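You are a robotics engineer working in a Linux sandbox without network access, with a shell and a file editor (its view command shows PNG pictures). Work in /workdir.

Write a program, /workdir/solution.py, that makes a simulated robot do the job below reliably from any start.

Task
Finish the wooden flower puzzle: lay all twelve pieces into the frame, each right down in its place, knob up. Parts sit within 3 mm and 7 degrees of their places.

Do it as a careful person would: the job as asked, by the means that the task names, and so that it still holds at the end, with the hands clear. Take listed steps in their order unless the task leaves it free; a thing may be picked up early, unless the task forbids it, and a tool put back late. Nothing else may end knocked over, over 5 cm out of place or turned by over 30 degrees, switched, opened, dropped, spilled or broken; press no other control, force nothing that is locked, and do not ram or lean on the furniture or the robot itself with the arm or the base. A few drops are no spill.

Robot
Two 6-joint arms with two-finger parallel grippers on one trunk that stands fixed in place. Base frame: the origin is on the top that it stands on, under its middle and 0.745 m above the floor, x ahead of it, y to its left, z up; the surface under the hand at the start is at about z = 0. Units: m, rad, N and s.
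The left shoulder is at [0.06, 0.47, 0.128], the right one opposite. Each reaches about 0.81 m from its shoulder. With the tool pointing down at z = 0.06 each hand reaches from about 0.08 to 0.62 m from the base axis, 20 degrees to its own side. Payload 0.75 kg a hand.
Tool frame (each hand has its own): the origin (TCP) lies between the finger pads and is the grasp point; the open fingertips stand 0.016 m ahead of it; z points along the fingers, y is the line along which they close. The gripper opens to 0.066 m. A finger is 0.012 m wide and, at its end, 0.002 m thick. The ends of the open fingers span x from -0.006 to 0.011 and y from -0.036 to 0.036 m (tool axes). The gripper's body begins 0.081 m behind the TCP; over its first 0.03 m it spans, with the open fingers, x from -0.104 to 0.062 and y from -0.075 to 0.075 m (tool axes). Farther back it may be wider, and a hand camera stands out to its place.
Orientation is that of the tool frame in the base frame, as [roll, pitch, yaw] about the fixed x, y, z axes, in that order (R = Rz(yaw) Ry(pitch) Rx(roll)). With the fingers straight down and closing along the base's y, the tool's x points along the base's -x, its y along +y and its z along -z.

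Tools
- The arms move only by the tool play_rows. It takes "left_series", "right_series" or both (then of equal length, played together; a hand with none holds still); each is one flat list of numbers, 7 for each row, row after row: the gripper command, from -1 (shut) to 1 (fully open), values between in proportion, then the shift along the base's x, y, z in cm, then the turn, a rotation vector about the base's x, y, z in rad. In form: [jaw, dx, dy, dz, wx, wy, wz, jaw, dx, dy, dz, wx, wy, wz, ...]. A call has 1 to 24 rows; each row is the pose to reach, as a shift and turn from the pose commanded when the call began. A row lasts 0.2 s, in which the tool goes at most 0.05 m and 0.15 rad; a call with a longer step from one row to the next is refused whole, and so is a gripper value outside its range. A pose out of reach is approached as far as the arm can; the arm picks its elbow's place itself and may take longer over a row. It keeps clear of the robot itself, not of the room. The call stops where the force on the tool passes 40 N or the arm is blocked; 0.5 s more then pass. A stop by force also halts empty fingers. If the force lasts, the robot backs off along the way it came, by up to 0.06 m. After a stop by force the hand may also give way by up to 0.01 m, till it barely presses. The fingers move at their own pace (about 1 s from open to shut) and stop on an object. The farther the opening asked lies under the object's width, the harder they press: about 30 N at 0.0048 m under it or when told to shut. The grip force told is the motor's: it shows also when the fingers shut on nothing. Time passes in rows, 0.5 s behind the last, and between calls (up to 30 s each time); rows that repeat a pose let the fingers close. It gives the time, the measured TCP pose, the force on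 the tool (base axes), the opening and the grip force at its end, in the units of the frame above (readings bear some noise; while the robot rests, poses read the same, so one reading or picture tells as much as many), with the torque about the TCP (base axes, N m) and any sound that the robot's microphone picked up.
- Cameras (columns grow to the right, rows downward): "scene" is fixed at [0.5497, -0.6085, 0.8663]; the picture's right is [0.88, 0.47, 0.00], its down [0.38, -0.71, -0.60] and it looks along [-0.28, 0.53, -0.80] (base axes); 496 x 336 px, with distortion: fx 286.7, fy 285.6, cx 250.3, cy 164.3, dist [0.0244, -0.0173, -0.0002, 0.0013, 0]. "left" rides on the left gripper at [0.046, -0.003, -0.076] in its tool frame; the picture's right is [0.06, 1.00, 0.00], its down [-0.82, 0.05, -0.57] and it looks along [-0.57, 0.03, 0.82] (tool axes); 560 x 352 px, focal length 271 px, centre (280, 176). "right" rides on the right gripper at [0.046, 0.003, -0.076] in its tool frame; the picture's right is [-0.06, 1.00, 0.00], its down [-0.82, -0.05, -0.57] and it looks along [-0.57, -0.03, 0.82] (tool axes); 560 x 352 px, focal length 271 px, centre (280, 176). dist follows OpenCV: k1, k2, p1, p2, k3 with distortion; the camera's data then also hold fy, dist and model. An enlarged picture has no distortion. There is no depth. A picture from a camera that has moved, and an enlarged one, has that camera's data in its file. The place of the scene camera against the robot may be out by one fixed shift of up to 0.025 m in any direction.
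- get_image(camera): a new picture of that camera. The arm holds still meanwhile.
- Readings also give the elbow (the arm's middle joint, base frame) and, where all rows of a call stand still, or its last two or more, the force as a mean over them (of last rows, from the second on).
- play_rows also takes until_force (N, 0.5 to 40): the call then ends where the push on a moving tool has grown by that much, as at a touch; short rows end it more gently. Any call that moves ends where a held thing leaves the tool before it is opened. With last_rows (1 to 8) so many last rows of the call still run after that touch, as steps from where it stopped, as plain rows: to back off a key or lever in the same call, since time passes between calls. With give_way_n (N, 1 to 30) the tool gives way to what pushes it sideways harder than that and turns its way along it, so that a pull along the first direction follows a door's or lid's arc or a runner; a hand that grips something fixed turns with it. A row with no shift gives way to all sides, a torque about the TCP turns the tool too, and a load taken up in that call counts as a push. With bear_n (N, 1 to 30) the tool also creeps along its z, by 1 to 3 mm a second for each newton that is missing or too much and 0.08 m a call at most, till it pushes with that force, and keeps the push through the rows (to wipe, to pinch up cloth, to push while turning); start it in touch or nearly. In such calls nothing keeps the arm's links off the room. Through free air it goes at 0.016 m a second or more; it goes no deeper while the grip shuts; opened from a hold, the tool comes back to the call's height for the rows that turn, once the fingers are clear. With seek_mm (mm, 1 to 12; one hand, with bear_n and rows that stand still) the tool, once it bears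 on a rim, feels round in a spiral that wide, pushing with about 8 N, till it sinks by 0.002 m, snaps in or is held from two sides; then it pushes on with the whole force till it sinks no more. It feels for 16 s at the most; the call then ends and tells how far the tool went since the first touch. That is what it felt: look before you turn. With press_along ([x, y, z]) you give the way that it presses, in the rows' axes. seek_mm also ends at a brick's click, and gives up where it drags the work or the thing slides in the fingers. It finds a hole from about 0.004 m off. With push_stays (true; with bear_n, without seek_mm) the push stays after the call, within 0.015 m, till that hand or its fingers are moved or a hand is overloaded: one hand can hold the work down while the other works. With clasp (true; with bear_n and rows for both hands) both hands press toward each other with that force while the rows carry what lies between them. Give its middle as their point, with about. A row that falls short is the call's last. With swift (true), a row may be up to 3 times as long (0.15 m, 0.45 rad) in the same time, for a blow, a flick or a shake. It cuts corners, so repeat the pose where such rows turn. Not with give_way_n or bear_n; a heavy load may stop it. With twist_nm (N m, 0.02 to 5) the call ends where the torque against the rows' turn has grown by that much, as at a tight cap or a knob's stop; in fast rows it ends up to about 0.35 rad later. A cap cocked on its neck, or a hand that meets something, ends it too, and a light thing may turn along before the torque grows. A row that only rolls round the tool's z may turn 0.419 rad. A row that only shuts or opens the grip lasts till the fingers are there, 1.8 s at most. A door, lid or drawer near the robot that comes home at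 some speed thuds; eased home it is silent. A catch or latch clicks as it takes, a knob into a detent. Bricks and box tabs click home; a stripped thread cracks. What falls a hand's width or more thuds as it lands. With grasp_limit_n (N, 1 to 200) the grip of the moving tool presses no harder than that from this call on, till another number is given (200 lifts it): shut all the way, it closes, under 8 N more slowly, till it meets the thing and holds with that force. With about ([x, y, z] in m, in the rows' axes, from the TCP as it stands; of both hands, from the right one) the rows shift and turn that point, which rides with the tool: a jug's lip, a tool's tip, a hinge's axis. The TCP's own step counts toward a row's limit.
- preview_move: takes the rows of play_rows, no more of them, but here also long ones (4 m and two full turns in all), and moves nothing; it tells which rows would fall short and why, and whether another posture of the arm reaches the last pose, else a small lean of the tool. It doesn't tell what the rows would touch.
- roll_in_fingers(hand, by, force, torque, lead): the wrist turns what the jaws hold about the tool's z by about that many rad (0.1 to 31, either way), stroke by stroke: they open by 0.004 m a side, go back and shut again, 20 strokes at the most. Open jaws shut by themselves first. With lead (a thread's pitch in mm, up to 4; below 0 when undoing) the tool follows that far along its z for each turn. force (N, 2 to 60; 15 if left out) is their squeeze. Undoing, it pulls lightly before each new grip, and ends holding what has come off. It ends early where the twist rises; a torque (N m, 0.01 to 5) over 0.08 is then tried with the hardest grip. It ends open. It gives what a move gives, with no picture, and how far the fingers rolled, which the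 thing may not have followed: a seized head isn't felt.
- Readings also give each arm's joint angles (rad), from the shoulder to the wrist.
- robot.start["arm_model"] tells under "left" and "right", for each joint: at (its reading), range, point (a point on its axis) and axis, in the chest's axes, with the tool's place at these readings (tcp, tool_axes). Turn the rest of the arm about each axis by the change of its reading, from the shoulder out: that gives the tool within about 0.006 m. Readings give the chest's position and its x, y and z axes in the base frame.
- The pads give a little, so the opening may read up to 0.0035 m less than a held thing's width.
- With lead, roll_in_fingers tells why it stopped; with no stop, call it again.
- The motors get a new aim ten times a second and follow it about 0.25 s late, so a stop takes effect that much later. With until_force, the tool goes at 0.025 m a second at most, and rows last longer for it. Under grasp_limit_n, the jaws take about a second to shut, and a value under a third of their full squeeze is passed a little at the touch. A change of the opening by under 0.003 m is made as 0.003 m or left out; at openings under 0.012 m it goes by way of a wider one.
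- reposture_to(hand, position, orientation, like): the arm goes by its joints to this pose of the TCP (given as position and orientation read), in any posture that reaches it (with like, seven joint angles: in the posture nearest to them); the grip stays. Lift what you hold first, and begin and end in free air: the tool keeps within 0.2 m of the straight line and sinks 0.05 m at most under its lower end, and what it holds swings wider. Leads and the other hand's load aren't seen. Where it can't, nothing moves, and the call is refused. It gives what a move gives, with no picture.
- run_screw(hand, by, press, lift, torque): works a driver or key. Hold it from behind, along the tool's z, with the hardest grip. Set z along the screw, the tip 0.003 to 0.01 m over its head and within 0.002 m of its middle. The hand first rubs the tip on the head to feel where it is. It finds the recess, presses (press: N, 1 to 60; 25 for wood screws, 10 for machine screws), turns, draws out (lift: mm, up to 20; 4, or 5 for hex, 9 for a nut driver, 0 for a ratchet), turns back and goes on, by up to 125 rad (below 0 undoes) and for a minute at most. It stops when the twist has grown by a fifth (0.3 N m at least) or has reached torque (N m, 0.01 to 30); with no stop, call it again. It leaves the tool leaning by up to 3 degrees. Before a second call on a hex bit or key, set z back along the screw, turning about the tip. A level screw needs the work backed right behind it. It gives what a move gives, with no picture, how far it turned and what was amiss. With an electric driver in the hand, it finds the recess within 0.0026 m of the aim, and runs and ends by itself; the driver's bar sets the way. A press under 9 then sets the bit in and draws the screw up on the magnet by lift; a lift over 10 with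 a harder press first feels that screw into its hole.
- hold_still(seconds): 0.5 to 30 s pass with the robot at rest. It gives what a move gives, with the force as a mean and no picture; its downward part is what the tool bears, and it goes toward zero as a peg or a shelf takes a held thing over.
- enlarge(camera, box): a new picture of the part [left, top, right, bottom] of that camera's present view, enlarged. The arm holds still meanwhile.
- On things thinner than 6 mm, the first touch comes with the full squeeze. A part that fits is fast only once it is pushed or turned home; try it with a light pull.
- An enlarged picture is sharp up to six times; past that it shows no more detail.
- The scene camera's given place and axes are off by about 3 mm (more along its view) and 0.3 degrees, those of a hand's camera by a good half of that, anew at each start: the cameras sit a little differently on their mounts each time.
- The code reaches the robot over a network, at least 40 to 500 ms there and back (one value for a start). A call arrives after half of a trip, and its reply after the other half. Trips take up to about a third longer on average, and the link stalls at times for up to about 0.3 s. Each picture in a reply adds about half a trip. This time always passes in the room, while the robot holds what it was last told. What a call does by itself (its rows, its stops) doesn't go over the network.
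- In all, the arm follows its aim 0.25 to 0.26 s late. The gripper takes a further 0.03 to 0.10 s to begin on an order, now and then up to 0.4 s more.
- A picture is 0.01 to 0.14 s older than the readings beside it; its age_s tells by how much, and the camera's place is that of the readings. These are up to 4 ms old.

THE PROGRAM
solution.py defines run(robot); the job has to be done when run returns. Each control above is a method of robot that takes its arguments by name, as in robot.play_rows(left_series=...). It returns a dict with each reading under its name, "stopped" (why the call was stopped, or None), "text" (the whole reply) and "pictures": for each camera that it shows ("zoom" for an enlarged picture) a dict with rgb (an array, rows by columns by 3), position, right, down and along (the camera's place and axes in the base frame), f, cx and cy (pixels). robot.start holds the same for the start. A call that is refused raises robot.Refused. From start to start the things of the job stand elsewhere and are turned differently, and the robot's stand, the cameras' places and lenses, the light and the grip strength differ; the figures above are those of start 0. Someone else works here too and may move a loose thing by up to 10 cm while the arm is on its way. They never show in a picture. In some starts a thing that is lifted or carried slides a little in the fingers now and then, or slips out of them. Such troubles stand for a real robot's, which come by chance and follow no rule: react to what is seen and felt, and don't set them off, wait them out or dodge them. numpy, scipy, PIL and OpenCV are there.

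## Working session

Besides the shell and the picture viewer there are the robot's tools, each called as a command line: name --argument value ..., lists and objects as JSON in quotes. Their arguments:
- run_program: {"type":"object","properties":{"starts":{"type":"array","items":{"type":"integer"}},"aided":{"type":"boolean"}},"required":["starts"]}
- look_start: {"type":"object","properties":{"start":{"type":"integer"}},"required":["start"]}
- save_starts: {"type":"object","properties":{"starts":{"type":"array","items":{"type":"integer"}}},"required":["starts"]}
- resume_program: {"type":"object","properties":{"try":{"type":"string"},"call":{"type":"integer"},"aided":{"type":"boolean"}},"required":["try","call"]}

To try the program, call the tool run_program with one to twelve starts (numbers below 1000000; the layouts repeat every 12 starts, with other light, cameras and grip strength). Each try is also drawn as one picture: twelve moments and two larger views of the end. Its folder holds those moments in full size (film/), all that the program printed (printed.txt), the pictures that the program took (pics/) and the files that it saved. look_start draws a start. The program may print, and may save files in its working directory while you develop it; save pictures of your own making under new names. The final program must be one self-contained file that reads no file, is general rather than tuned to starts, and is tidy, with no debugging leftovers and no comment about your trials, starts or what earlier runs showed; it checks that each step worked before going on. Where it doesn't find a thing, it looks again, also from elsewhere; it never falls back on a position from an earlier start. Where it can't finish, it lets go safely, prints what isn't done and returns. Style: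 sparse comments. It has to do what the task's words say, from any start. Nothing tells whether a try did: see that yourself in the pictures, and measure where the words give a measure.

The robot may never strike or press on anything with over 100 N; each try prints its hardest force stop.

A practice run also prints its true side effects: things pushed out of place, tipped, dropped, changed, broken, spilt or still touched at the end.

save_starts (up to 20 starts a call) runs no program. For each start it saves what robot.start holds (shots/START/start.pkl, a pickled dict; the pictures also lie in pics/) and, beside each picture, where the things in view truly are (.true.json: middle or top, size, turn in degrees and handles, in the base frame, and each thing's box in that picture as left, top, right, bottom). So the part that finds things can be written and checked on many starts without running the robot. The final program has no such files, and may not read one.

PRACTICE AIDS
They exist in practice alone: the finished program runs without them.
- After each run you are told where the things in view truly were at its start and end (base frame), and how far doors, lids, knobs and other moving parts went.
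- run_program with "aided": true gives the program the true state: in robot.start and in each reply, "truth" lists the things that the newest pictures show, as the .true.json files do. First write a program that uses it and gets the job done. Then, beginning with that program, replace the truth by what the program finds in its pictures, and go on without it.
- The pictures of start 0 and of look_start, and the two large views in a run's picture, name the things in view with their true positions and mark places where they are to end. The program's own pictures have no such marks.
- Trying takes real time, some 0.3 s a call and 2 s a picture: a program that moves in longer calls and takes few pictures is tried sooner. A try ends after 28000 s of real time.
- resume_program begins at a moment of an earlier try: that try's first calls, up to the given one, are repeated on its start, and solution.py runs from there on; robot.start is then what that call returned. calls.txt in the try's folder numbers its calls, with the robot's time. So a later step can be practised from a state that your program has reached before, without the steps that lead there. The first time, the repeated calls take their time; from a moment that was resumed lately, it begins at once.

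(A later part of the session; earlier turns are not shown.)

```bash
cd /workdir && cat src/f_scene.py src/g_plan.py
```

```text
# ---------------------------------------------------------------- what lies where


class Piece:
    """A loose piece; trust says how well it was seen."""

    def __init__(self, kind, T, trust):
        self.kind, self.T, self.trust = kind, T, trust


class Slot:
    """A place in the frame. `filled` is the pose, in frame axes, of the piece seated in it."""

    def __init__(self, kind, place):
        self.kind, self.place, self.filled, self.checked, self.tried = kind, place, None, False, []

    def seats(self, T):
        """Whether a piece at T, in frame axes, lies right down in this place."""
        off = inv(self.place) @ T
        turned = wrap(yaw_of(off), 2 * np.pi / self.kind.symmetry)
        return np.hypot(*off[:2, 3]) < 2.0 and abs(turned) < 0.085 and abs(off[2, 3]) < 1.6 and tilt_of(off) < 0.05


def knob_points(margin=0.0):
    ring = polar(KNOB_RADIUS + margin, np.arange(0, 360, 45))
    return np.r_[lift(ring), lift(ring, KNOB_HEIGHT)]


def body_points(kind, margin=0.0):
    outline = shrunk(kind.outline, -margin)
    return np.r_[lift(outline), lift(outline, -THICKNESS)]


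def border(kind, T, step=2.0):
    """Points along the outline of a piece at T."""
    return put(T, np.r_[kind.outline, walk(kind.outline, step)[0]])


def trust_in(kind, found):
    """A fit's score, less for a piece that shows only in part."""
    whole = len(EDGES[kind](np.array([0, 0, 300.0])).first)
    return found.score * min(1.0, 0.15 + found.count / whole)


def identify(view, paint, point, reach=0.0):
    """The kind of that paint that fits best near a point, and its fit."""
    fits = [(kind, search_piece(view, kind, point, max(reach, 0.6 * kind.radius), 2)) for kind in KINDS if kind.paint == paint]
    return max(fits, key=lambda item: trust_in(*item))


def box_round(view, points):
    """A box for enlarge that takes in these points, at most sixfold."""
    pixels = np.clip(view.pixels(apply(inv(view.camera), points)), 0, (560, 352))
    low, high = pixels.min(0), pixels.max(0)
    half = np.array([280, 176]) * np.clip(((high - low) / (560, 352)).max(), 1 / 6, 1)
    middle = np.clip((low + high) / 2, half, (560, 352) - half)
    return [int(v) for v in np.r_[middle - half, middle + half].round()]


class Scene:
    def __init__(self):
        self.frame, self.loose, self.dismissed = None, [], []
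        self.slots = [Slot(kind, place) for kind in KINDS for place in kind.places]

    def filled(self):
        return [slot for slot in self.slots if slot.filled is not None]

    def empty(self, kind=None):
        return [slot for slot in self.slots if slot.filled is None and kind in (None, slot.kind)]

    def neighbours(self, slot):
        flower = (PETAL, MIDDLE)
        return [other for other in self.filled()
                if other is not slot and slot.kind in flower and other.kind in flower and distance(other.place, slot.place) < 40]

    def over_frame(self, point):
        return depth_in(FRAME_OUTLINE, apply(inv(self.frame), [point]))[0] > 0

    def on_frame(self):
        return [piece for piece in self.loose if self.over_frame(piece.T[:3, 3])]

    def edges(self):
        """The frame's edges that still show, and the lines on the pieces in it."""
        keep = np.ones(len(FRAME_EDGES.first), bool)
        for slot in self.filled():
            keep &= depth_in(put(slot.filled, slot.kind.outline), FRAME_EDGES.first) < -2.5
        return Edges.join([FRAME_EDGES.only(keep)] + [SUNK_FACES[s.kind].moved(s.filled) for s in self.filled()])

    def masked(self, view, frame, held=None, but=None):
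        """The view without the knobs in the frame, the loose pieces on it and the held one."""
        free, to_camera = view.free.copy(), inv(view.camera)
        for slot in self.filled():
            if slot is not but:
                view.hide(free, apply(to_camera @ frame @ slot.filled, knob_points(1)), 0)
        for piece in self.on_frame() + [held] * (held is not None):
            for points in (body_points(piece.kind, 1), knob_points(1)):
                view.hide(free, apply(to_camera @ piece.T, points), 0)
        return view.but(free=free)

    def track(self, view, held=None, wide=True):
        """Updates the frame's pose, as this view has it. False if it isn't near where it was."""
        edges, guesses = self.edges(), [self.frame]
        if wide:
            guesses += [levelled(T, FRAME_HEIGHT) for T in [refit_frame(self.masked(view, self.frame, held), edges, self.frame, 44).T]
                        if T is not None]
        stages = narrowing(3 * view.f / (view.camera[2, 3] - FRAME_HEIGHT))
        found = best_of(fit([self.masked(view, T, held)], edges, T, stages, (3, 3, 2, 0.006, 0.006, 0.01), levelled(T, FRAME_HEIGHT))
                        for T in guesses)
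        note('track', round(found.score, 2), found.count, difference(found.T, self.frame) * K)
        if found.score > 0.4 and found.count > 40:
            self.frame = found.T
        return self.frame is found.T

    def record(self, kind, T, trust):
        """Adds a sighting of a loose piece, in place of weaker ones at that spot."""
        if any(distance(self.frame @ slot.filled, T) < 15 for slot in self.filled()):
            return
        trust *= 0.7 ** sum(distance(other, T) < 30 for other in self.dismissed)
        rivals = [p for p in self.loose if distance(p.T, T) < (40 if p.kind is kind is STALK else 22)]
        if trust > 0.3 and all(p.trust < trust for p in rivals):
            self.loose = [p for p in self.loose if p not in rivals] + [Piece(kind, T, trust)]

    def spot_pieces(self, view):
        for paint, point in paint_spots(view):
            if not (-50 < point[0] < 700 and abs(point[1]) < 750 and np.linalg.norm(point - view.camera[:3, 3]) < 520):
                continue
            if self.over_frame(point):
                point = view.on_plane(view.pixels(apply(inv(view.camera), point)), FRAME_HEIGHT + 4)[0]
            if all(distance(pose(point), self.frame @ s.filled) > 0.5 * s.kind.radius for s in self.filled()):
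                kind, found = identify(view, paint, point)
                if found.T is not None:
                    self.record(kind, found.T, trust_in(kind, found))

    def leads(self, kind):
        """The best sightings of a kind, as many as there are places left for it."""
        return sorted((p for p in self.loose if p.kind is kind), key=lambda p: -p.trust)[:len(self.empty(kind))]

    def aim(self, slot):
        """The pose over a slot with the most room all round, and that room."""
        points = border(slot.kind, np.eye(4))
        recess = RECESSES[min(KINDS.index(slot.kind), len(RECESSES) - 1)]
        others = [put(other.filled, other.kind.outline) for other in self.neighbours(slot)]

        def shifted(x):
            return slot.place @ flat(x[0], x[1], x[2] / slot.kind.radius)

        def room(x):
            at = put(shifted(x), points)
            return min([depth_in(recess, at).min()] + [-depth_in(other, at).max() for other in others])

        best = minimize(lambda x: 0.15 * np.linalg.norm(x * (1, 1, 2)) - min(room(x), 1.1), np.zeros(3), method='Nelder-Mead',
                        options={'initial_simplex': np.r_[np.zeros((1, 3)), -0.5 * np.eye(3)], 'xatol': 0.03, 'fatol': 0.01})
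        return shifted(best.x), room(best.x)

    def intruder(self, slot):
        """The neighbour that reaches farthest into a slot."""
        return max(self.neighbours(slot), key=lambda s: depth_in(put(s.filled, s.kind.outline), border(slot.kind, slot.place)).max())

    def unseat(self, slot):
        T, slot.filled = self.frame @ slot.filled, None
        self.loose.append(Piece(slot.kind, T, 1.0))

    def obstacles(self, but=None):
        """Knobs and the frame's rim, as points (x, y, z, radius)."""
        knobs = [p.T for p in self.loose if p is not but and p.trust > 0.45] + [self.frame @ s.filled for s in self.filled()]
        rim = apply(self.frame, lift(walk(FRAME_OUTLINE, 8)[0]))
        return np.array([(*apply(T, (0, 0, KNOB_HEIGHT)), KNOB_RADIUS) for T in knobs] + [(*p, 0) for p in rim])


# ---------------------------------------------------------------- choosing arms and grasps

PAD = np.array([2.5, 0, 8.0])
GRIP_HEIGHT, PICK_OPENING, RELEASE_OPENING, TRAVEL_HEIGHT = 13.0, 36.0, 24.0, 95.0
TURNS, LEANS = np.array([(turn, lean) for turn in np.radians(np.arange(0, 360, 15))
                         for lean in (0, 0.12, -0.12, 0.24, -0.24, 0.36, -0.36)]).T
GRASPS = [hand_pose((0, 0, GRIP_HEIGHT), turn, lean) @ pose(-PAD) for turn, lean in zip(TURNS, LEANS)]
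HAND_BODY = np.array([(x, y, -95) for x in (-104, -20, 80) for y in (-75, 0, 75)], float)
HANDOVER, FORBIDDEN = 1.2, 50.0


def aloft(T):
    return raised(T, TRAVEL_HEIGHT - T[2, 3])


def strain(arm, T):
    """A cost for working at a tool pose that grows toward the arm's limits and the post at the origin."""
    cost = 2 * tilt_of(T @ DOWN) ** 2 + 0.03 * max(0, 70 - np.linalg.norm(apply(T, HAND_BODY)[:, :2], axis=1).min())
    for S in (aloft(T), T):
        q = arm.joints_for(S, 0.05)
        if q is None:
            return FORBIDDEN
        room = np.minimum(q - arm.limits[:, 0], arm.limits[:, 1] - q)
        cost += 4 * max(0, 0.9 - q[2]) ** 2 + 20 * (np.maximum(0.2 - room, 0) ** 2).sum()
    return cost


def crowding(T, opening, obstacles):
    """How deep obstacles come into the room that the fingers need."""
    x, y, z = apply(inv(T), obstacles[:, :3]).T
    up, radius = 18.5 - z, obstacles[:, 3]
    depth = np.minimum(9 + 0.2 * up + radius - np.abs(x - PAD[0]), opening / 2 + 5 + 0.55 * up + radius - np.abs(y))
    return np.minimum(depth, up).max(initial=0)


def grasp_costs(arm, T, opening, obstacles, grasps=GRASPS):
    """The cost of each grasp of a piece that lies at T."""
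    if np.linalg.norm(T[:2, 3] - arm.points[1, :2]) > 720:
        return np.full(len(grasps), FORBIDDEN)
    return np.array([strain(arm, T @ G) + 0.3 * crowding(T @ G, opening, obstacles) for G in grasps])


class Planner:
    """Weighs the ways of getting pieces into slots, as things lie now."""

    def __init__(self, arms, scene):
        self.arms, self.scene, self.known = arms, scene, {}

    def picking(self, arm, piece):
        if (arm, piece) not in self.known:
            self.known[arm, piece] = grasp_costs(arm, piece.T, PICK_OPENING, self.scene.obstacles(piece))
        return self.known[arm, piece]

    def placing(self, arm, slot):
        if (arm, slot) not in self.known:
            T, obstacles = self.scene.frame @ slot.place, self.scene.obstacles()
            costs = grasp_costs(arm, T, RELEASE_OPENING, obstacles[np.hypot(*(obstacles[:, :2] - T[:2, 3]).T) > 18])
            in_sight = np.array([apply(slot.place @ G, (35, 0, 0)) for G in GRASPS])
            costs += 0.006 * np.maximum(0, 45 - depth_in(FRAME_OUTLINE, in_sight))
            costs += 0.4 * np.cos(TURNS) ** 2 * (slot.kind is STALK)
            for failed_arm, turn in slot.tried:
                costs += (failed_arm is arm) * (0.1 + 0.4 * np.exp(-(wrap(TURNS - turn) / 0.4) ** 2))
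            self.known[arm, slot] = costs
        return self.known[arm, slot]

    def direct(self, arm, piece, slot):
        """The cost of each grasp with which one arm does it all, and the turn in the slot that goes with it."""
        step = len(GRASPS) // slot.kind.symmetry
        placing = np.array([np.roll(self.placing(arm, slot), -k * step) for k in range(slot.kind.symmetry)])
        return self.picking(arm, piece) + placing.min(0), placing.argmin(0) * 2 * np.pi / slot.kind.symmetry

    def route(self, piece, slot):
        """The cost, the arm that picks, and the arm that goes on after a stop on the way, if there is one."""
        routes = [(self.direct(arm, piece, slot)[0].min(), arm, None) for arm in self.arms]
        routes += [(self.picking(first, piece).min() + self.placing(second, slot).min() + HANDOVER, first, second)
                   for first in self.arms for second in self.arms]
        return min(routes, key=lambda route: route[0])

    def pairs(self, kind):
        """Pairs the sighted pieces of a kind with its empty slots, most pressing first."""
        scene = self.scene
        pieces, slots = scene.leads(kind), scene.empty(kind)
        costs = np.array([[self.route(p, s)[0] - (distance(p.T, scene.frame @ s.place) < 15) for s in slots] for p in pieces])
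        rows, columns = linear_sum_assignment(costs.reshape(len(pieces), len(slots)))

        def order(pair):
            piece, slot = pair
            return not scene.over_frame(piece.T[:3, 3]), len(scene.neighbours(slot)) != 1, -min(self.placing(a, slot).min() for a in self.arms)
        return sorted(((pieces[r], slots[c]) for r, c in zip(rows, columns) if costs[r, c] < FORBIDDEN - 2), key=order)

    def covering(self, piece, slot):
        """Another loose piece that lies over a slot."""
        outline = put(self.scene.frame @ slot.place, slot.kind.outline)
        return next((p for p in self.scene.on_frame()
                     if p is not piece and p.trust > 0.45 and depth_in(outline, border(p.kind, p.T)).max() > 3), None)

    def rest_spots(self, piece):
        """Level poses for a piece on free, solid parts of the frame's face, or else on the table beside it."""
        scene, kind = self.scene, piece.kind
        taken = [put(scene.frame @ s.place, s.kind.outline) for s in scene.slots if s.filled is not None or s.kind is not kind]
        taken += [put(p.T, p.kind.outline) for p in scene.loose if p is not piece]
        world = np.stack(np.meshgrid(np.arange(110, 520, 12.0), np.arange(-156, 157, 12.0)), -1).reshape(-1, 2)
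        local = put(inv(scene.frame), world)
        inside = depth_in(FRAME_OUTLINE, local)
        solid = (inside > 16) & np.all([depth_in(recess, local) < -16 for recess in RECESSES], 0)
        beside = (inside < -kind.radius - 8) & (np.abs(world[:, 1]) < 100)
        far = np.max([np.linalg.norm(world - arm.points[1, :2], axis=1) for arm in self.arms], 0) + 30 * beside
        for k in [k for k in np.argsort(far) if solid[k] or beside[k]][:40]:
            poses = [flat(*world[k], yaw, THICKNESS + FRAME_HEIGHT * solid[k]) for yaw in np.radians(np.arange(0, 360, 30))]
            yield [T for T in poses if all(depth_in(outline, border(kind, T, 8)).max() < -4 for outline in taken)]

    def stopover(self, piece, slot, first, second):
        """The cost, the first arm's grasp and the pose of the best rest on the way."""
        picking, placing = self.picking(first, piece), self.placing(second, slot)
        ins, outs = np.argsort(picking)[:24], np.argsort(placing)[:12]
        obstacles, best, count = self.scene.obstacles(piece), (FORBIDDEN, None, None), 0
        for poses in self.rest_spots(piece):
            for T in poses:
                down = picking[ins] + grasp_costs(first, T, RELEASE_OPENING, obstacles, [GRASPS[k] for k in ins])
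                on = placing[outs] + grasp_costs(second, T, PICK_OPENING, obstacles, [GRASPS[k] for k in outs])
                best = min(best, (down.min() + on.min(), ins[down.argmin()], T), key=lambda option: option[0])
                count += 1
            if count > 40 and best[1] is not None:
                break
        return best
```

```bash
cd /workdir && cat src/h_job.py dev/hooks.py dev/build.sh
```

```text
# ---------------------------------------------------------------- lowering a piece


class Descent:
    """Lowers a held piece onto a goal in small steps, steering by the readings. The joints keep their line only
    while they move, so it doesn't stop on the way, and the fine steering is left to the wrist."""

    def __init__(self, arm, kind, held, goal):
        self.arm, self.kind, self.held, self.goal = arm, kind, held, goal
        self.out = unit(goal[:2, 3] - arm.points[1, :2])
        self.aside = outward(self.out)
        self.free_forces = []

    @property
    def error(self):
        return difference(self.arm.tool @ self.held, self.goal)

    @property
    def height(self):
        return self.error[2]

    @property
    def load(self):
        return self.arm.upward_force - np.median(self.free_forces[-5:])

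    def correction(self):
        def past_friction(error, dead, least):
            return -np.sign(error) * max(0.9 * abs(error), least) * (abs(error) > dead)
        error = self.error
        shift = -0.5 * (error[:2] @ self.out) * self.out + past_friction(error[:2] @ self.aside, 0.18, 0.35) * self.aside
        return np.r_[shift, past_friction(error[5], 0.15 / self.kind.radius, 0.002)]

    def approach(self, height):
        """Through free air, with the whole arm."""
        for _ in range(30):
            x, y, yaw = self.correction()
            tilt = self.error[3:5]
            self.arm.nudge(np.r_[x, y, -2.5, -0.7 * tilt * (np.hypot(*tilt) > 0.008), yaw])
            trace(self, 'a')
            if self.free_forces and self.load > 9:
                raise Setback('the piece met something on its way down')
            self.free_forces.append(self.arm.upward_force)
            if self.height < height and len(self.free_forces) > 3:
                return

    def press(self, clear):
        """Goes on down till the piece bears on something. Above the height `clear` it can't."""
        for _ in range(30):
            if self.load > (3.0 if self.height < clear else 8.0):
                return
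            before = self.height
            self.arm.nudge([0, 0, -1.3, 0, 0, 0], self.correction() * (self.load < 1.5))
            trace(self, 'p')
            if self.height > clear and self.height < before - 0.5:
                self.free_forces.append(self.arm.upward_force)

    def sweep(self):
        """Slides the piece to and fro across its goal till it sinks."""
        start, way = self.height, -np.sign(self.error[:2] @ self.out) or 1
        for way in (way, -way):
            for _ in range(7):
                if way * self.error[:2] @ self.out > 1.2:
                    break
                self.arm.nudge(np.r_[way * self.out, -0.8 * (self.load < 2.5), 0, 0, 0])
                trace(self, 's')
                if self.height < start - 1.2:
                    return True
        return False

    def ease(self):
        """Takes the load off."""
        for _ in range(4):
            if self.load > 0:
                self.arm.nudge([0, 0, 1.2, 0, 0, 0])
                trace(self, 'e')

    def push(self, goal):
        """Slides the piece along the floor of its recess, as far toward another goal as it goes."""
        self.goal, way = goal, goal[:2, 0]
        for _ in range(7):
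            if self.error[:2] @ way < -0.4:
                self.arm.nudge(np.zeros(6), self.correction())
                trace(self, 'h')


# ---------------------------------------------------------------- the job


class Job:
    def __init__(self, robot):
        self.arms = [Arm(robot, 'right'), Arm(robot, 'left')]
        self.scene, self.active = Scene(), None
        self.load, self.held = None, None

    # ------------------------------------------------------------ getting about

    def park(self, arm):
        self.go(arm, hand_pose((280, arm.sign * 400, 220), 0))

    def use(self, arm):
        if self.active not in (None, arm):
            self.park(self.active)
        self.active = arm

    def go(self, arm, T):
        """Goes to a tool pose by way of the travelling height."""
        here = arm.tool
        near = distance(here, T) < 12 and np.linalg.norm(rotvec(T @ inv(here))) < 0.2
        way = [] if near else [aloft(S) for S in (here, T) if S[2, 3] < TRAVEL_HEIGHT - 10]
        arm.move(*[S for S in way if arm.joints_for(S, 0.0) is not None], T)

    def view_pose(self, arm, point, height, turn=0.0, aside=0.0):
        """A pose in reach from which the camera sees a point beside the fingers."""
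        radial = np.arctan2(*(point[:2] - arm.points[1, :2])[::-1])
        for back in (0, 30, 60, 100, 150):
            for yaw, lean in ((radial + turn, 0), (radial, 0), (radial, 0.2), (radial, -0.2), (radial, 0.35)):
                along = np.array([np.cos(yaw), np.sin(yaw)])
                spot = point[:2] + along * (10 - back - lean * (height - point[2])) + aside * outward(along)
                T = hand_pose((*spot, height), yaw, lean)
                if arm.joints_for(T, 0.08) is not None:
                    return T
        raise Setback('that spot is out of reach')

    def nearest_arm(self, T):
        return min(self.arms, key=lambda arm: np.linalg.norm(T[:2, 3] - arm.points[1, :2]) - 50 * (arm is self.active))

    # ------------------------------------------------------------ looking round

    def search_frame(self, arm):
        """Returns a view that shows the frame, and its fit."""
        for x, y, yaw in ((350, 90, -1.57), (300, 60, -0.6), (380, 170, -1.2), (250, 80, -1.0), (330, 30, -2.0), (300, 200, -1.3),
                          (240, 120, -2.2), (450, 180, -1.6)):
            T = hand_pose((x, arm.sign * y, 240), arm.sign * yaw, 0.1)
            if arm.joints_for(T) is None:
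                continue
            self.go(arm, T)
            for box in (None, [130, 0, 430, 189]):
                view, edges = arm.look(box), self.scene.edges()
                found = find_frame(view, edges)
                if found.score < 0.45 and self.scene.frame is not None:
                    found = refit_frame(view, edges, self.scene.frame, 40 * view.zoom)
                note('search', round(found.score, 2), found.count)
                if found.score > 0.42 and found.count > 200:
                    return view, found
        raise Setback('the frame was not found')

    def sight_frame(self, arm, count):
        """Adds sightings of the frame from several poses to the calibration; returns its largest misfit."""
        scene, wanted = self.scene, len(arm.sightings) + count
        self.use(arm)
        view, found = self.search_frame(arm)
        arm.sightings.append((arm.q, inv(found.T) @ view.camera))
        scene.frame, misfit = calibrate(self.arms, found.T)
        way = scene.frame[:2, 3] - arm.points[1, :2]
        spot = scene.frame[:2, 3] - unit(way) * max(20, np.linalg.norm(way) - 490)
        for turn, height, aside in ((1.3, 130, 0), (2.5, 100, 30), (0, 90, -30), (-1.3, 150, -20), (-2.5, 110, 20),
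                                    (0.7, 170, 10), (-0.7, 100, 0), (-1.9, 160, 0), (1.9, 160, 0)):
            T = hand_pose((*(spot + aside * outward(unit(way))), height), np.arctan2(way[1], way[0]) - arm.sign * turn)
            if len(arm.sightings) < wanted and arm.joints_for(T) is not None:
                self.go(arm, T)
                view = arm.look()
                found = refit_frame(view, scene.edges(), scene.frame)
                if found.score > 0.45 and found.count > 120:
                    arm.sightings.append((arm.q, inv(found.T) @ view.camera))
                    scene.frame, misfit = calibrate(self.arms, scene.frame)
        note('sighted', arm.side, len(arm.sightings), round(misfit, 2), scene.frame[:3, 3], arm.offset * 1e3)
        return misfit if len(arm.sightings) >= wanted - count // 3 else np.inf

    def calibrate(self):
        """The first arm looks again at the end, which tells whether the frame lay still all the while."""
        for arm in self.arms:
            arm.sightings, arm.offset, arm.mount = [], np.zeros(6), arm.read_mount
            self.park(arm)
        if any(self.sight_frame(arm, count) > 3.0 for arm, count in zip(self.arms * 2, (6, 6, 1))):
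            raise Setback('the views of the frame do not agree')

    def locate_frame(self, arm, view):
        """Updates the frame's pose from a view, or else by a search from above. True if the view sufficed."""
        held = self.load and Piece(self.load.kind, arm.tool @ self.held, 1.0)
        if self.scene.track(view, held):
            return True
        before, riders = self.scene.frame, self.scene.on_frame()
        self.scene.frame = levelled(self.search_frame(arm)[1].T, FRAME_HEIGHT)
        for piece in riders:
            piece.T = self.scene.frame @ inv(before) @ piece.T
        return False

    def survey(self, arm, turn=0.0):
        self.use(arm)
        for x, y in ((220, 170), (380, 170), (460, 300), (370, 330), (330, 480), (200, 300)) + ((300, 40), (400, 70)) * (turn != 0):
            T = hand_pose((x, arm.sign * y, 240), arm.sign * turn, -0.1)
            if arm.joints_for(T) is not None:
                self.go(arm, T)
                self.scene.spot_pieces(arm.look())
        note('survey', [(p.kind.name, float(round(p.trust, 2)), p.T[:2, 3].round().tolist()) for p in self.scene.loose])

    def inspect(self, arm, piece):
        """Measures a piece from close by."""
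        scene = self.scene
        for turn in (0.0, 1.0, -1.0):
            self.go(arm, self.view_pose(arm, piece.T[:3, 3], TRAVEL_HEIGHT, turn))
            view = arm.look()
            kind, found = identify(view, piece.kind.paint, piece.T[:3, 3], 25)
            found = best_of([found, fit_piece(view, kind, piece.T)])
            if found.score > 0.3:
                view = arm.look(box_round(view, apply(found.T, np.r_[body_points(kind, 5), knob_points()])))
                found = best_of([fit_piece(view, kind, found.T), search_piece(view, kind, found.T[:3, 3], 8)])
            note('inspect', kind.name, round(found.score, 2), found.count, difference(found.T, piece.T) * K)
            if found.score > 0.42 and all(distance(scene.frame @ slot.filled, found.T) > 15 for slot in scene.filled()):
                piece.kind, piece.T, piece.trust = kind, found.T, 1.0
                scene.loose = [p for p in scene.loose if p is piece or distance(p.T, piece.T) > 22]
                return
        scene.loose.remove(piece)
        scene.dismissed.append(piece.T)
        self.go(arm, self.view_pose(arm, piece.T[:3, 3], 220))
        scene.spot_pieces(arm.look())
        raise Setback(f'the {piece.kind.name} is not where it was')

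    def check(self, arm, slot):
        """Looks at a filled slot from two sides. A piece that isn't right down in it counts as loose again."""
        scene, views, tries = self.scene, [], 0
        while len(views) < 2:
            self.go(arm, self.view_pose(arm, (scene.frame @ slot.place)[:3, 3], 105, 0.4 * tries, (-50, 50)[len(views)]))
            view = arm.look()
            if self.locate_frame(arm, view):
                views.append((view, scene.frame))
            elif (tries := tries + 1) > 2:
                raise Setback('the frame does not show from close by')
        for other in scene.filled():
            masked = [scene.masked(view, frame, but=other).but(camera=inv(frame) @ view.camera) for view, frame in views]
            share = min(view.sees(apply(other.filled, lift(border(other.kind, np.eye(4))))).mean() for view in masked)
            if other is slot or share > 0.6:
                found = fit(masked, SUNK[other.kind], other.filled, narrowing(5), (3, 3, 3, 0.05, 0.05, 0.1))
                other.checked = found.score > 0.42 and other.seats(found.T)
                note('check' + '!' * (other is slot), other.kind.name, other.checked, round(share, 2), round(found.score, 2), found.count, twist(inv(other.place) @ found.T) * K)
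                if other.checked:
                    other.filled = levelled(found.T, other.place[2, 3])
        if not slot.checked:
            scene.unseat(slot)

    # ------------------------------------------------------------ handling

    def pick(self, arm, piece, grasp):
        """Takes a piece by its knob."""
        kind, arm.jaw = piece.kind, PICK_OPENING
        self.go(arm, piece.T @ pose((0, 0, 32)) @ grasp)
        for height in (32, 0):
            target = piece.T @ pose((0, 0, height)) @ grasp
            arm.move(raised(target, 3), pace=10)
            arm.settle(target, 3 if height else 1.5)
            view = arm.look(box_round(arm.sight(), apply(piece.T, np.r_[body_points(kind, 5), knob_points()])))
            found = fit_piece(view, kind, piece.T, 4.0 if height else 2.0, (3, 3, 2, 0.05, 0.05, 0.05))
            note('pick', height, round(found.score, 2), found.count, twist(inv(piece.T) @ found.T) * K, twist(inv(arm.tool) @ target) * K)
            if found.score < 0.33:
                raise Setback(f'the {kind.name} is not under the hand')
            piece.T = found.T
        arm.settle(piece.T @ grasp, 2.0)
        self.held = inv(arm.tool) @ piece.T
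        self.held[1, 3] = -self.held[1, 2] * GRIP_HEIGHT
        arm.grip(0)
        if not arm.holds_knob:
            raise Setback('the fingers missed the knob')
        self.load = piece
        self.scene.loose.remove(piece)
        arm.move(piece.T @ pose((0, 0, 15)) @ grasp, aloft(piece.T @ grasp), pace=15)

    def measure_held(self, arm):
        """Measures how the piece sits in the fingers."""
        kind, T, sight = self.load.kind, arm.tool @ self.held, arm.sight()
        if not arm.holds_knob:
            raise Setback(f'the {kind.name} slipped out')
        points = apply(T, lift(walk(shrunk(kind.outline, -5), 3)[0]))
        view = arm.look(box_round(sight, points[sight.sees(points)] if sight.sees(points).any() else points))
        stages, spread = narrowing(3 * view.f / 105), (3, 3, 3, 0.06, 0.06, 0.1)
        found = fit([view], FACES[kind], T, stages, spread)
        if found.score < 0.5:
            slipped = [T @ pose((0, 0, z), (0, 0, yaw)) for z in (-7, -3, 0, 4) for yaw in np.linspace(-0.4, 0.4, 9)]
            found = best_of([found] + [fit([view], FACES[kind], S, stages, spread)
                                       for S in slide(view, FACES[kind], slipped, view.f / 13, round(view.f / 250, 1))[:5]])
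        new = inv(arm.tool) @ found.T
        note('held', round(found.score, 2), found.count, 'change', twist(inv(self.held) @ new) * K, 'knob', apply(new, (0, 0, GRIP_HEIGHT)), 'axis', new[:2, 2] * 1e3)
        if found.score < 0.33:
            raise Setback(f'the {kind.name} does not show in the fingers')
        self.held = new

    def hover(self, arm, place):
        """Brings the held piece over a place in the frame, and measures both."""
        for _ in range(3):
            before = self.scene.frame @ place
            self.go(arm, raised(before, 45) @ inv(self.held))
            self.measure_held(arm)
            if self.locate_frame(arm, arm.look()) and distance(before, self.scene.frame @ place) < 12:
                return
        raise Setback('the frame does not show under the piece')

    def insert(self, arm, slot, aim, home):
        """Lowers the held piece into its slot at `aim`, slides it to `home` and lets go."""
        scene, kind = self.scene, slot.kind
        for aside in (0.0, 0.5, -0.5):
            self.hover(arm, aim)
            for height in (45, 28):
                arm.move(raised(scene.frame @ aim, height) @ inv(self.held), pace=10)
            descent = Descent(arm, kind, self.held, scene.frame @ aim)
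            descent.approach(15)
            scene.track(arm.look(), Piece(kind, arm.tool @ self.held, 1.0), wide=False)
            descent.goal = pose((*(aside * descent.aside), 0)) @ scene.frame @ aim
            descent.press(9)
            for _ in range(2):
                if descent.height > 1.6 and descent.sweep():
                    descent.press(9)
            trace(descent, None)
            if descent.height < 3.8:
                break
        descent.ease()
        if home is not None and descent.height < 3.8:
            descent.push(scene.frame @ home)
        trace(descent, None)
        slot.filled = levelled(inv(scene.frame) @ arm.tool @ self.held, slot.place[2, 3])
        self.release(arm)

    def set_down(self, arm, T):
        """Stands the held piece on whatever is under T."""
        self.go(arm, raised(T, 45) @ inv(self.held))
        arm.move(raised(T, 30) @ inv(self.held), pace=10)
        descent = Descent(arm, self.load.kind, self.held, T)
        descent.approach(18)
        descent.press(12)
        descent.ease()
        trace(descent, None)
        self.scene.loose.append(Piece(self.load.kind, arm.tool @ self.held, 1.0))
        self.release(arm)

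    def release(self, arm):
        self.load = None
        arm.grip(RELEASE_OPENING)
        arm.rise(35)
        arm.jaw = OPEN

    def recover(self):
        """Empties the hand and takes it up. A piece that it has lost is looked for."""
        arm, piece = self.active, self.load
        if piece and arm.holds_knob:
            try:
                return self.set_down(arm, piece.T)
            except Setback as setback:
                print(f'Setback: {setback}')
        if arm.jaw == 0:
            self.release(arm)
        self.load = None
        if arm.tool[2, 3] < TRAVEL_HEIGHT - 10:
            arm.rise(TRAVEL_HEIGHT - arm.tool[2, 3])
        if piece:
            arm.jaw = OPEN
            self.go(arm, self.view_pose(arm, arm.tool[:3, 3] * (1, 1, 0), 200))
            self.scene.spot_pieces(arm.look())

    # ------------------------------------------------------------ the course of the job

    def transfer(self, piece, slot):
        """Takes a piece to its slot, or a stage of the way there."""
        scene, kind = self.scene, slot.kind
        _, arm, second = Planner(self.arms, scene).route(piece, slot)
        self.use(arm)
        self.inspect(arm, piece)
        if piece.kind is not kind:
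            return
        planner = Planner(self.arms, scene)
        costs, turns = planner.direct(arm, piece, slot)
        cost, grasp, rest = planner.stopover(piece, slot, arm, second) if second or costs.min() >= FORBIDDEN else (FORBIDDEN, None, None)
        note('=====', kind.name, scene.slots.index(slot), arm.side, round(costs.min(), 2), round(cost, 2), np.degrees([TURNS[costs.argmin()], LEANS[costs.argmin()]]))
        if cost + 0.5 * HANDOVER < min(costs.min(), FORBIDDEN):
            self.pick(arm, piece, GRASPS[grasp])
            self.hover(arm, inv(scene.frame) @ rest)
            return self.set_down(arm, rest)
        grasp = costs.argmin()
        slot.tried.append((arm, TURNS[grasp] + turns[grasp]))
        if costs[grasp] >= FORBIDDEN:
            raise Setback(f'no grasp takes the {kind.name} to its place')
        self.pick(arm, piece, GRASPS[grasp])
        aim, room = scene.aim(slot)
        note('aim', twist(inv(slot.place) @ aim) * K, round(room, 2))
        self.insert(arm, slot, aim @ flat(0, 0, turns[grasp]), slot.place @ pose((0.8, 0, 0)) if kind is PETAL else None)
        for other in scene.filled():
            other.checked = False
        self.check(arm, slot)

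    def next_pair(self):
        """Pieces that lie on the frame come first, the flower's middle after its petals."""
        scene, planner = self.scene, Planner(self.arms, self.scene)
        lying = [piece.kind for piece in scene.on_frame()]
        for kind in sorted(KINDS, key=lambda kind: kind not in lying):
            if kind is MIDDLE and scene.empty(PETAL):
                continue
            for piece, slot in planner.pairs(kind):
                if len(slot.tried) < 8:
                    return piece, slot

    def step(self):
        """Does the next thing that needs doing. False if there is none."""
        scene, pair = self.scene, self.next_pair()
        if pair:
            piece, slot = pair
            if scene.neighbours(slot) and len(slot.tried) % 2 == 0 and scene.aim(slot)[1] < (0.45 if slot.tried else 0.15):
                slot.tried.append((None, 0.0))
                scene.unseat(scene.intruder(slot))
            else:
                self.transfer(piece, slot)
        elif scene.empty():
            if not self.survey_turns:
                return False
            turn = self.survey_turns.pop(0)
            for arm in sorted(self.arms, key=lambda arm: arm is not self.active):
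                self.survey(arm, turn)
        else:
            slot = next((slot for slot in scene.slots[::-1] if not slot.checked), None)
            if slot is None:
                return False
            self.use(self.nearest_arm(scene.frame @ slot.place))
            self.check(self.active, slot)
        return True

    def run(self):
        calibrated, self.survey_turns = False, [0.0, -0.9, 0.9, -1.8, 0.0, 1.8, -0.4]
        for _ in range(90):
            try:
                if not calibrated:
                    self.calibrate()
                    calibrated = True
                if not self.step():
                    break
            except Setback as setback:
                print(f'Setback: {setback}')
                note('SETBACK', setback)
                try:
                    if self.active:
                        self.recover()
                except Setback as setback:
                    print(f'Setback: {setback}')
        try:
            self.use(None)
        except Setback as setback:
            print(f'Setback: {setback}')
        left = [slot.kind.name for slot in self.scene.slots if slot.filled is None or not slot.checked]
        print('Not done: ' + ', '.join(left) if left else 'All twelve pieces lie in their places.')


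def run(robot):
    Job(robot).run()



import pickle, traceback, sys
np.set_printoptions(precision=1,suppress=True,linewidth=220)
K=np.array([1,1,1,1e3,1e3,1e3])
LOG=[];NOTES=open('notes.txt','w');JOB=[];CLOCK=[0]
def note(*a): print(f'[{len(LOG)} {CLOCK[0]:.0f}s]',*a,file=NOTES,flush=True)
TR=[]
def trace(d,tag):
    if tag is None:
        note('descent',' '.join(TR),'| tilt',d.error[3:5]*1e3);TR.clear();return
    e=d.error;TR.append(f'{tag}({e[:2]@d.out:.1f} {e[:2]@d.aside:.1f} z{e[2]:.1f} y{e[5]*1e3:.0f} F{d.arm.upward_force:.0f})')
_look=Arm.look
def look(self,box=None):
    v=_look(self,box);j=JOB[0]
    LOG.append(dict(tag=sys._getframe(1).f_code.co_name,side=self.side,rgb=v.rgb,f=v.f,cx=v.centre[0]+.5,cy=v.centre[1]+.5,camera=v.camera,mount=self.mount,opening=self.opening,q=self.q.copy(),tool=self.tool,
      frame=j.scene.frame,filled=[s.filled for s in j.scene.slots],held=j.held,load=j.load and j.load.kind.name,loose=[(p.kind.name,p.T,p.trust) for p in j.scene.loose]))
    return v
Arm.look=look
_read=Arm.read
def read(self,reply):
    CLOCK[0]=reply['time'];_read(self,reply)
    if reply.get('stopped') or 'out of reach' in reply.get('text',''): note('STOP',reply['text'][:400].replace('\n',' '))
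Arm.read=read
def run(robot):
    JOB.append(Job(robot))
    try: JOB[0].run()
    finally: pickle.dump((None,JOB[0].scene.frame,LOG),open('log.pkl','wb'))
#!/bin/bash
cd /workdir && cat src/[a-h]_*.py dev/hooks.py > solution.py && python -m py_compile solution.py && echo built
```

```bash
cd /workdir && cat dev/lib.py dev/v1.py dev/v2.py dev/v6.py dev/ds.py; ls runs | tail -12; ls runs/017*; nproc; free -g
```

```text
import sys,glob,pickle,time,json
K=None
def note(*a): pass
def trace(*a): pass
exec(''.join(open(f).read() for f in sorted(glob.glob('/workdir/src/[a-h]_*.py'))))
K=np.array([1,1,1,1e3,1e3,1e3])
np.set_printoptions(precision=2,suppress=True,linewidth=170)
def view_of(l): return View(l,l['camera'],l['mount'],l['opening'])
def draw(view,edges,T,img=None,col=(255,0,0),k=1):
    img=cv2.resize(view.rgb,None,fx=k,fy=k,interpolation=cv2.INTER_CUBIC) if img is None else img
    C=inv(view.camera)@T
    e=edges(inv(C)[:3,3]) if callable(edges) else edges
    for p in view.pixels(apply(C,e.first)):
        if np.abs(p).max()<5000: cv2.circle(img,tuple((((p+.5)*k-.5)*16).round().astype(int)),12,col,-1,cv2.LINE_AA,4)
    return img
def kind_of(name): return next(k for k in KINDS if k.name in name)
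def scene_of(l):
    s=Scene();s.frame=l['frame']
    for slot,f in zip(s.slots,l['filled']): slot.filled=f
    s.loose=[Piece(kind_of(n),T,t) for n,T,t in l['loose']]
    return s
def save(ims,cols=3):
    ims=list(ims)
    while len(ims)%cols: ims.append(ims[0]*0)
    cv2.imwrite('/workdir/pics/sheet.png',np.vstack([np.hstack(ims[k:k+cols]) for k in range(0,len(ims),cols)])[...,::-1])
def agree_draw(view,edges,T,k=2,img=None,sigma=0.8,reach=2):
    img=cv2.resize(view.rgb,None,fx=k,fy=k,interpolation=cv2.INTER_CUBIC) if img is None else img
    C=inv(view.camera)@T;m=seen_from(edges,C)
    r=responses(view,m,C,reach,sigma)
    if r is None: return img
    seen,X,across,offsets,resp=r
    off,q=nearest_peaks(offsets,resp,reach)
    a=q*np.exp(-(off/sigma)**2)
    for p,aa,qq in zip(view.pixels(X),a,q):
        col=(0,255,0) if aa>0.45 else (0,0,255) if qq>0.45 else (255,0,0)
        cv2.circle(img,tuple((((p+.5)*k-.5)*16).round().astype(int)),24,col,-1,cv2.LINE_AA,4)
    return img
import sys;sys.path.insert(0,'dev')
from lib import *
_,frame,LOG=pickle.load(open(sys.argv[1]+'/log.pkl','rb'))
ims=[]
k=float(sys.argv[4]) if len(sys.argv)>4 else 1
for i in map(int,sys.argv[2].split(',')):
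    l=LOG[i];im=cv2.resize(l['rgb'],None,fx=k,fy=k,interpolation=cv2.INTER_CUBIC);cv2.putText(im,f"{i} {l['tag']} {l['side']}",(5,20),0,.6,(0,0,255),2);ims.append(im)
save(ims,int(sys.argv[3]) if len(sys.argv)>3 else 3)
import sys;sys.path.insert(0,'dev')
from lib import *
_,frame,LOG=pickle.load(open(sys.argv[1]+'/log.pkl','rb'))
ims=[]
for i in map(int,sys.argv[2].split(',')):
    l=LOG[i];v=view_of(l);s=scene_of(l)
    held=Piece(kind_of(l['load']),l['tool']@l['held'],1) if l['load'] else None
    stages=narrowing(3 * v.f / (v.camera[2, 3] - FRAME_HEIGHT))
    m=s.masked(v,s.frame,held);e=s.edges()
    f=fit([m],e,s.frame,stages,(3,3,2,.006,.006,.01),levelled(s.frame,18))
    print(i,f.score,f.count)
    ims.append(agree_draw(m,e,f.T,1.5))
save(ims,2)
import sys;sys.path.insert(0,'dev')
import lib
from lib import *
from v3 import model
rng=np.random.default_rng(0)
eye=np.array([0,0,1e5])
data=[]
for r,top in (('runs/017_start0',144),('runs/017_start1',258)):
    LOG=pickle.load(open(r+'/log.pkl','rb'))[2]
    data+=[l for l in LOG[:top] if l['tag'] in('hover','insert','check','search_frame') and l['frame'] is not None and sum(f is not None for f in l['filled'])>=5]
print(len(data))
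for cfg in ((.5,.7,False),(.5,.7,True),(0,0,True),(0,0,False),(.5,0.3,True)):
    for k in KINDS: lib.SUNK_FACES[k]=model(k,*cfg,knob=False)(eye)
    good=[];wrong=[];tags=[]
    for l in data:
        v=view_of(l);s=scene_of(l)
        held=Piece(kind_of(l['load']),l['tool']@l['held'],1) if l['load'] else None
        stages=narrowing(3 * v.f / (v.camera[2, 3] - FRAME_HEIGHT));e=s.edges()
        f=fit([s.masked(v,s.frame,held)],e,s.frame,stages,(3,3,2,.006,.006,.01),levelled(s.frame,18));good.append((f.score,f.count));tags.append(l['tag'])
        T=s.frame@flat(*polar(rng.uniform(6,40),rng.uniform(0,360,1))[0],rng.normal()*.05)
        f=fit([s.masked(v,T,held)],e,T,stages,(3,3,2,.006,.006,.01),levelled(T,18))
        if distance(f.T,s.frame)>4: wrong.append(f.score)
    g=np.array(good);tags=np.array(tags)
    print(cfg,{str(t):np.percentile(g[tags==t,0],[0,10,50]).round(2).tolist() for t in set(tags)},'wrong',np.percentile(wrong,[50,90,100]))
import re,sys
for d in sys.argv[1:]:
    print(d)
    for line in open(d+'/notes.txt'):
        if '=====' in line: print(line.split('=====')[0],line.split('=====')[1].strip()[:30])
        if ' descent ' in line:
            st=re.findall(r'([a-z])\((\S+) (\S+) z(\S+) y(\S+) F(\S+)\)',line)
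            if not st or st[0][0]!='a': continue
            low=[s for s in st if float(s[3])<7.5]
            tags=''.join(s[0] for s in low)
            first=next((s for s in st if float(s[3])<6.5),st[-1])
            k=tags.find('s'); c=low[k-1] if k>0 else st[-1]
            print('     at6',first[1],first[2],'| contact',c[1],c[2],'z',c[3],'| end',st[-1][1],st[-1][2],'z',st[-1][3],'F',max(int(s[5]) for s in st),tags.count('s'),'sw',line.split('|')[1].strip())
013_start5
014_start0
015_start0
016_start0
017_start0
017_start1
018_start0
019_start0
019_start4
020_start4
021_start4
022_start4
runs/017_start0:
calls.txt
film
film.png
log.pkl
notes.txt
pics
printed.txt
solution.py

runs/017_start1:
calls.txt
film
film.png
log.pkl
notes.txt
pics
printed.txt
solution.py
2
               total        used        free      shared  buff/cache   available
Mem:               3           0           3           0           0           3
Swap:              0           0           0
```

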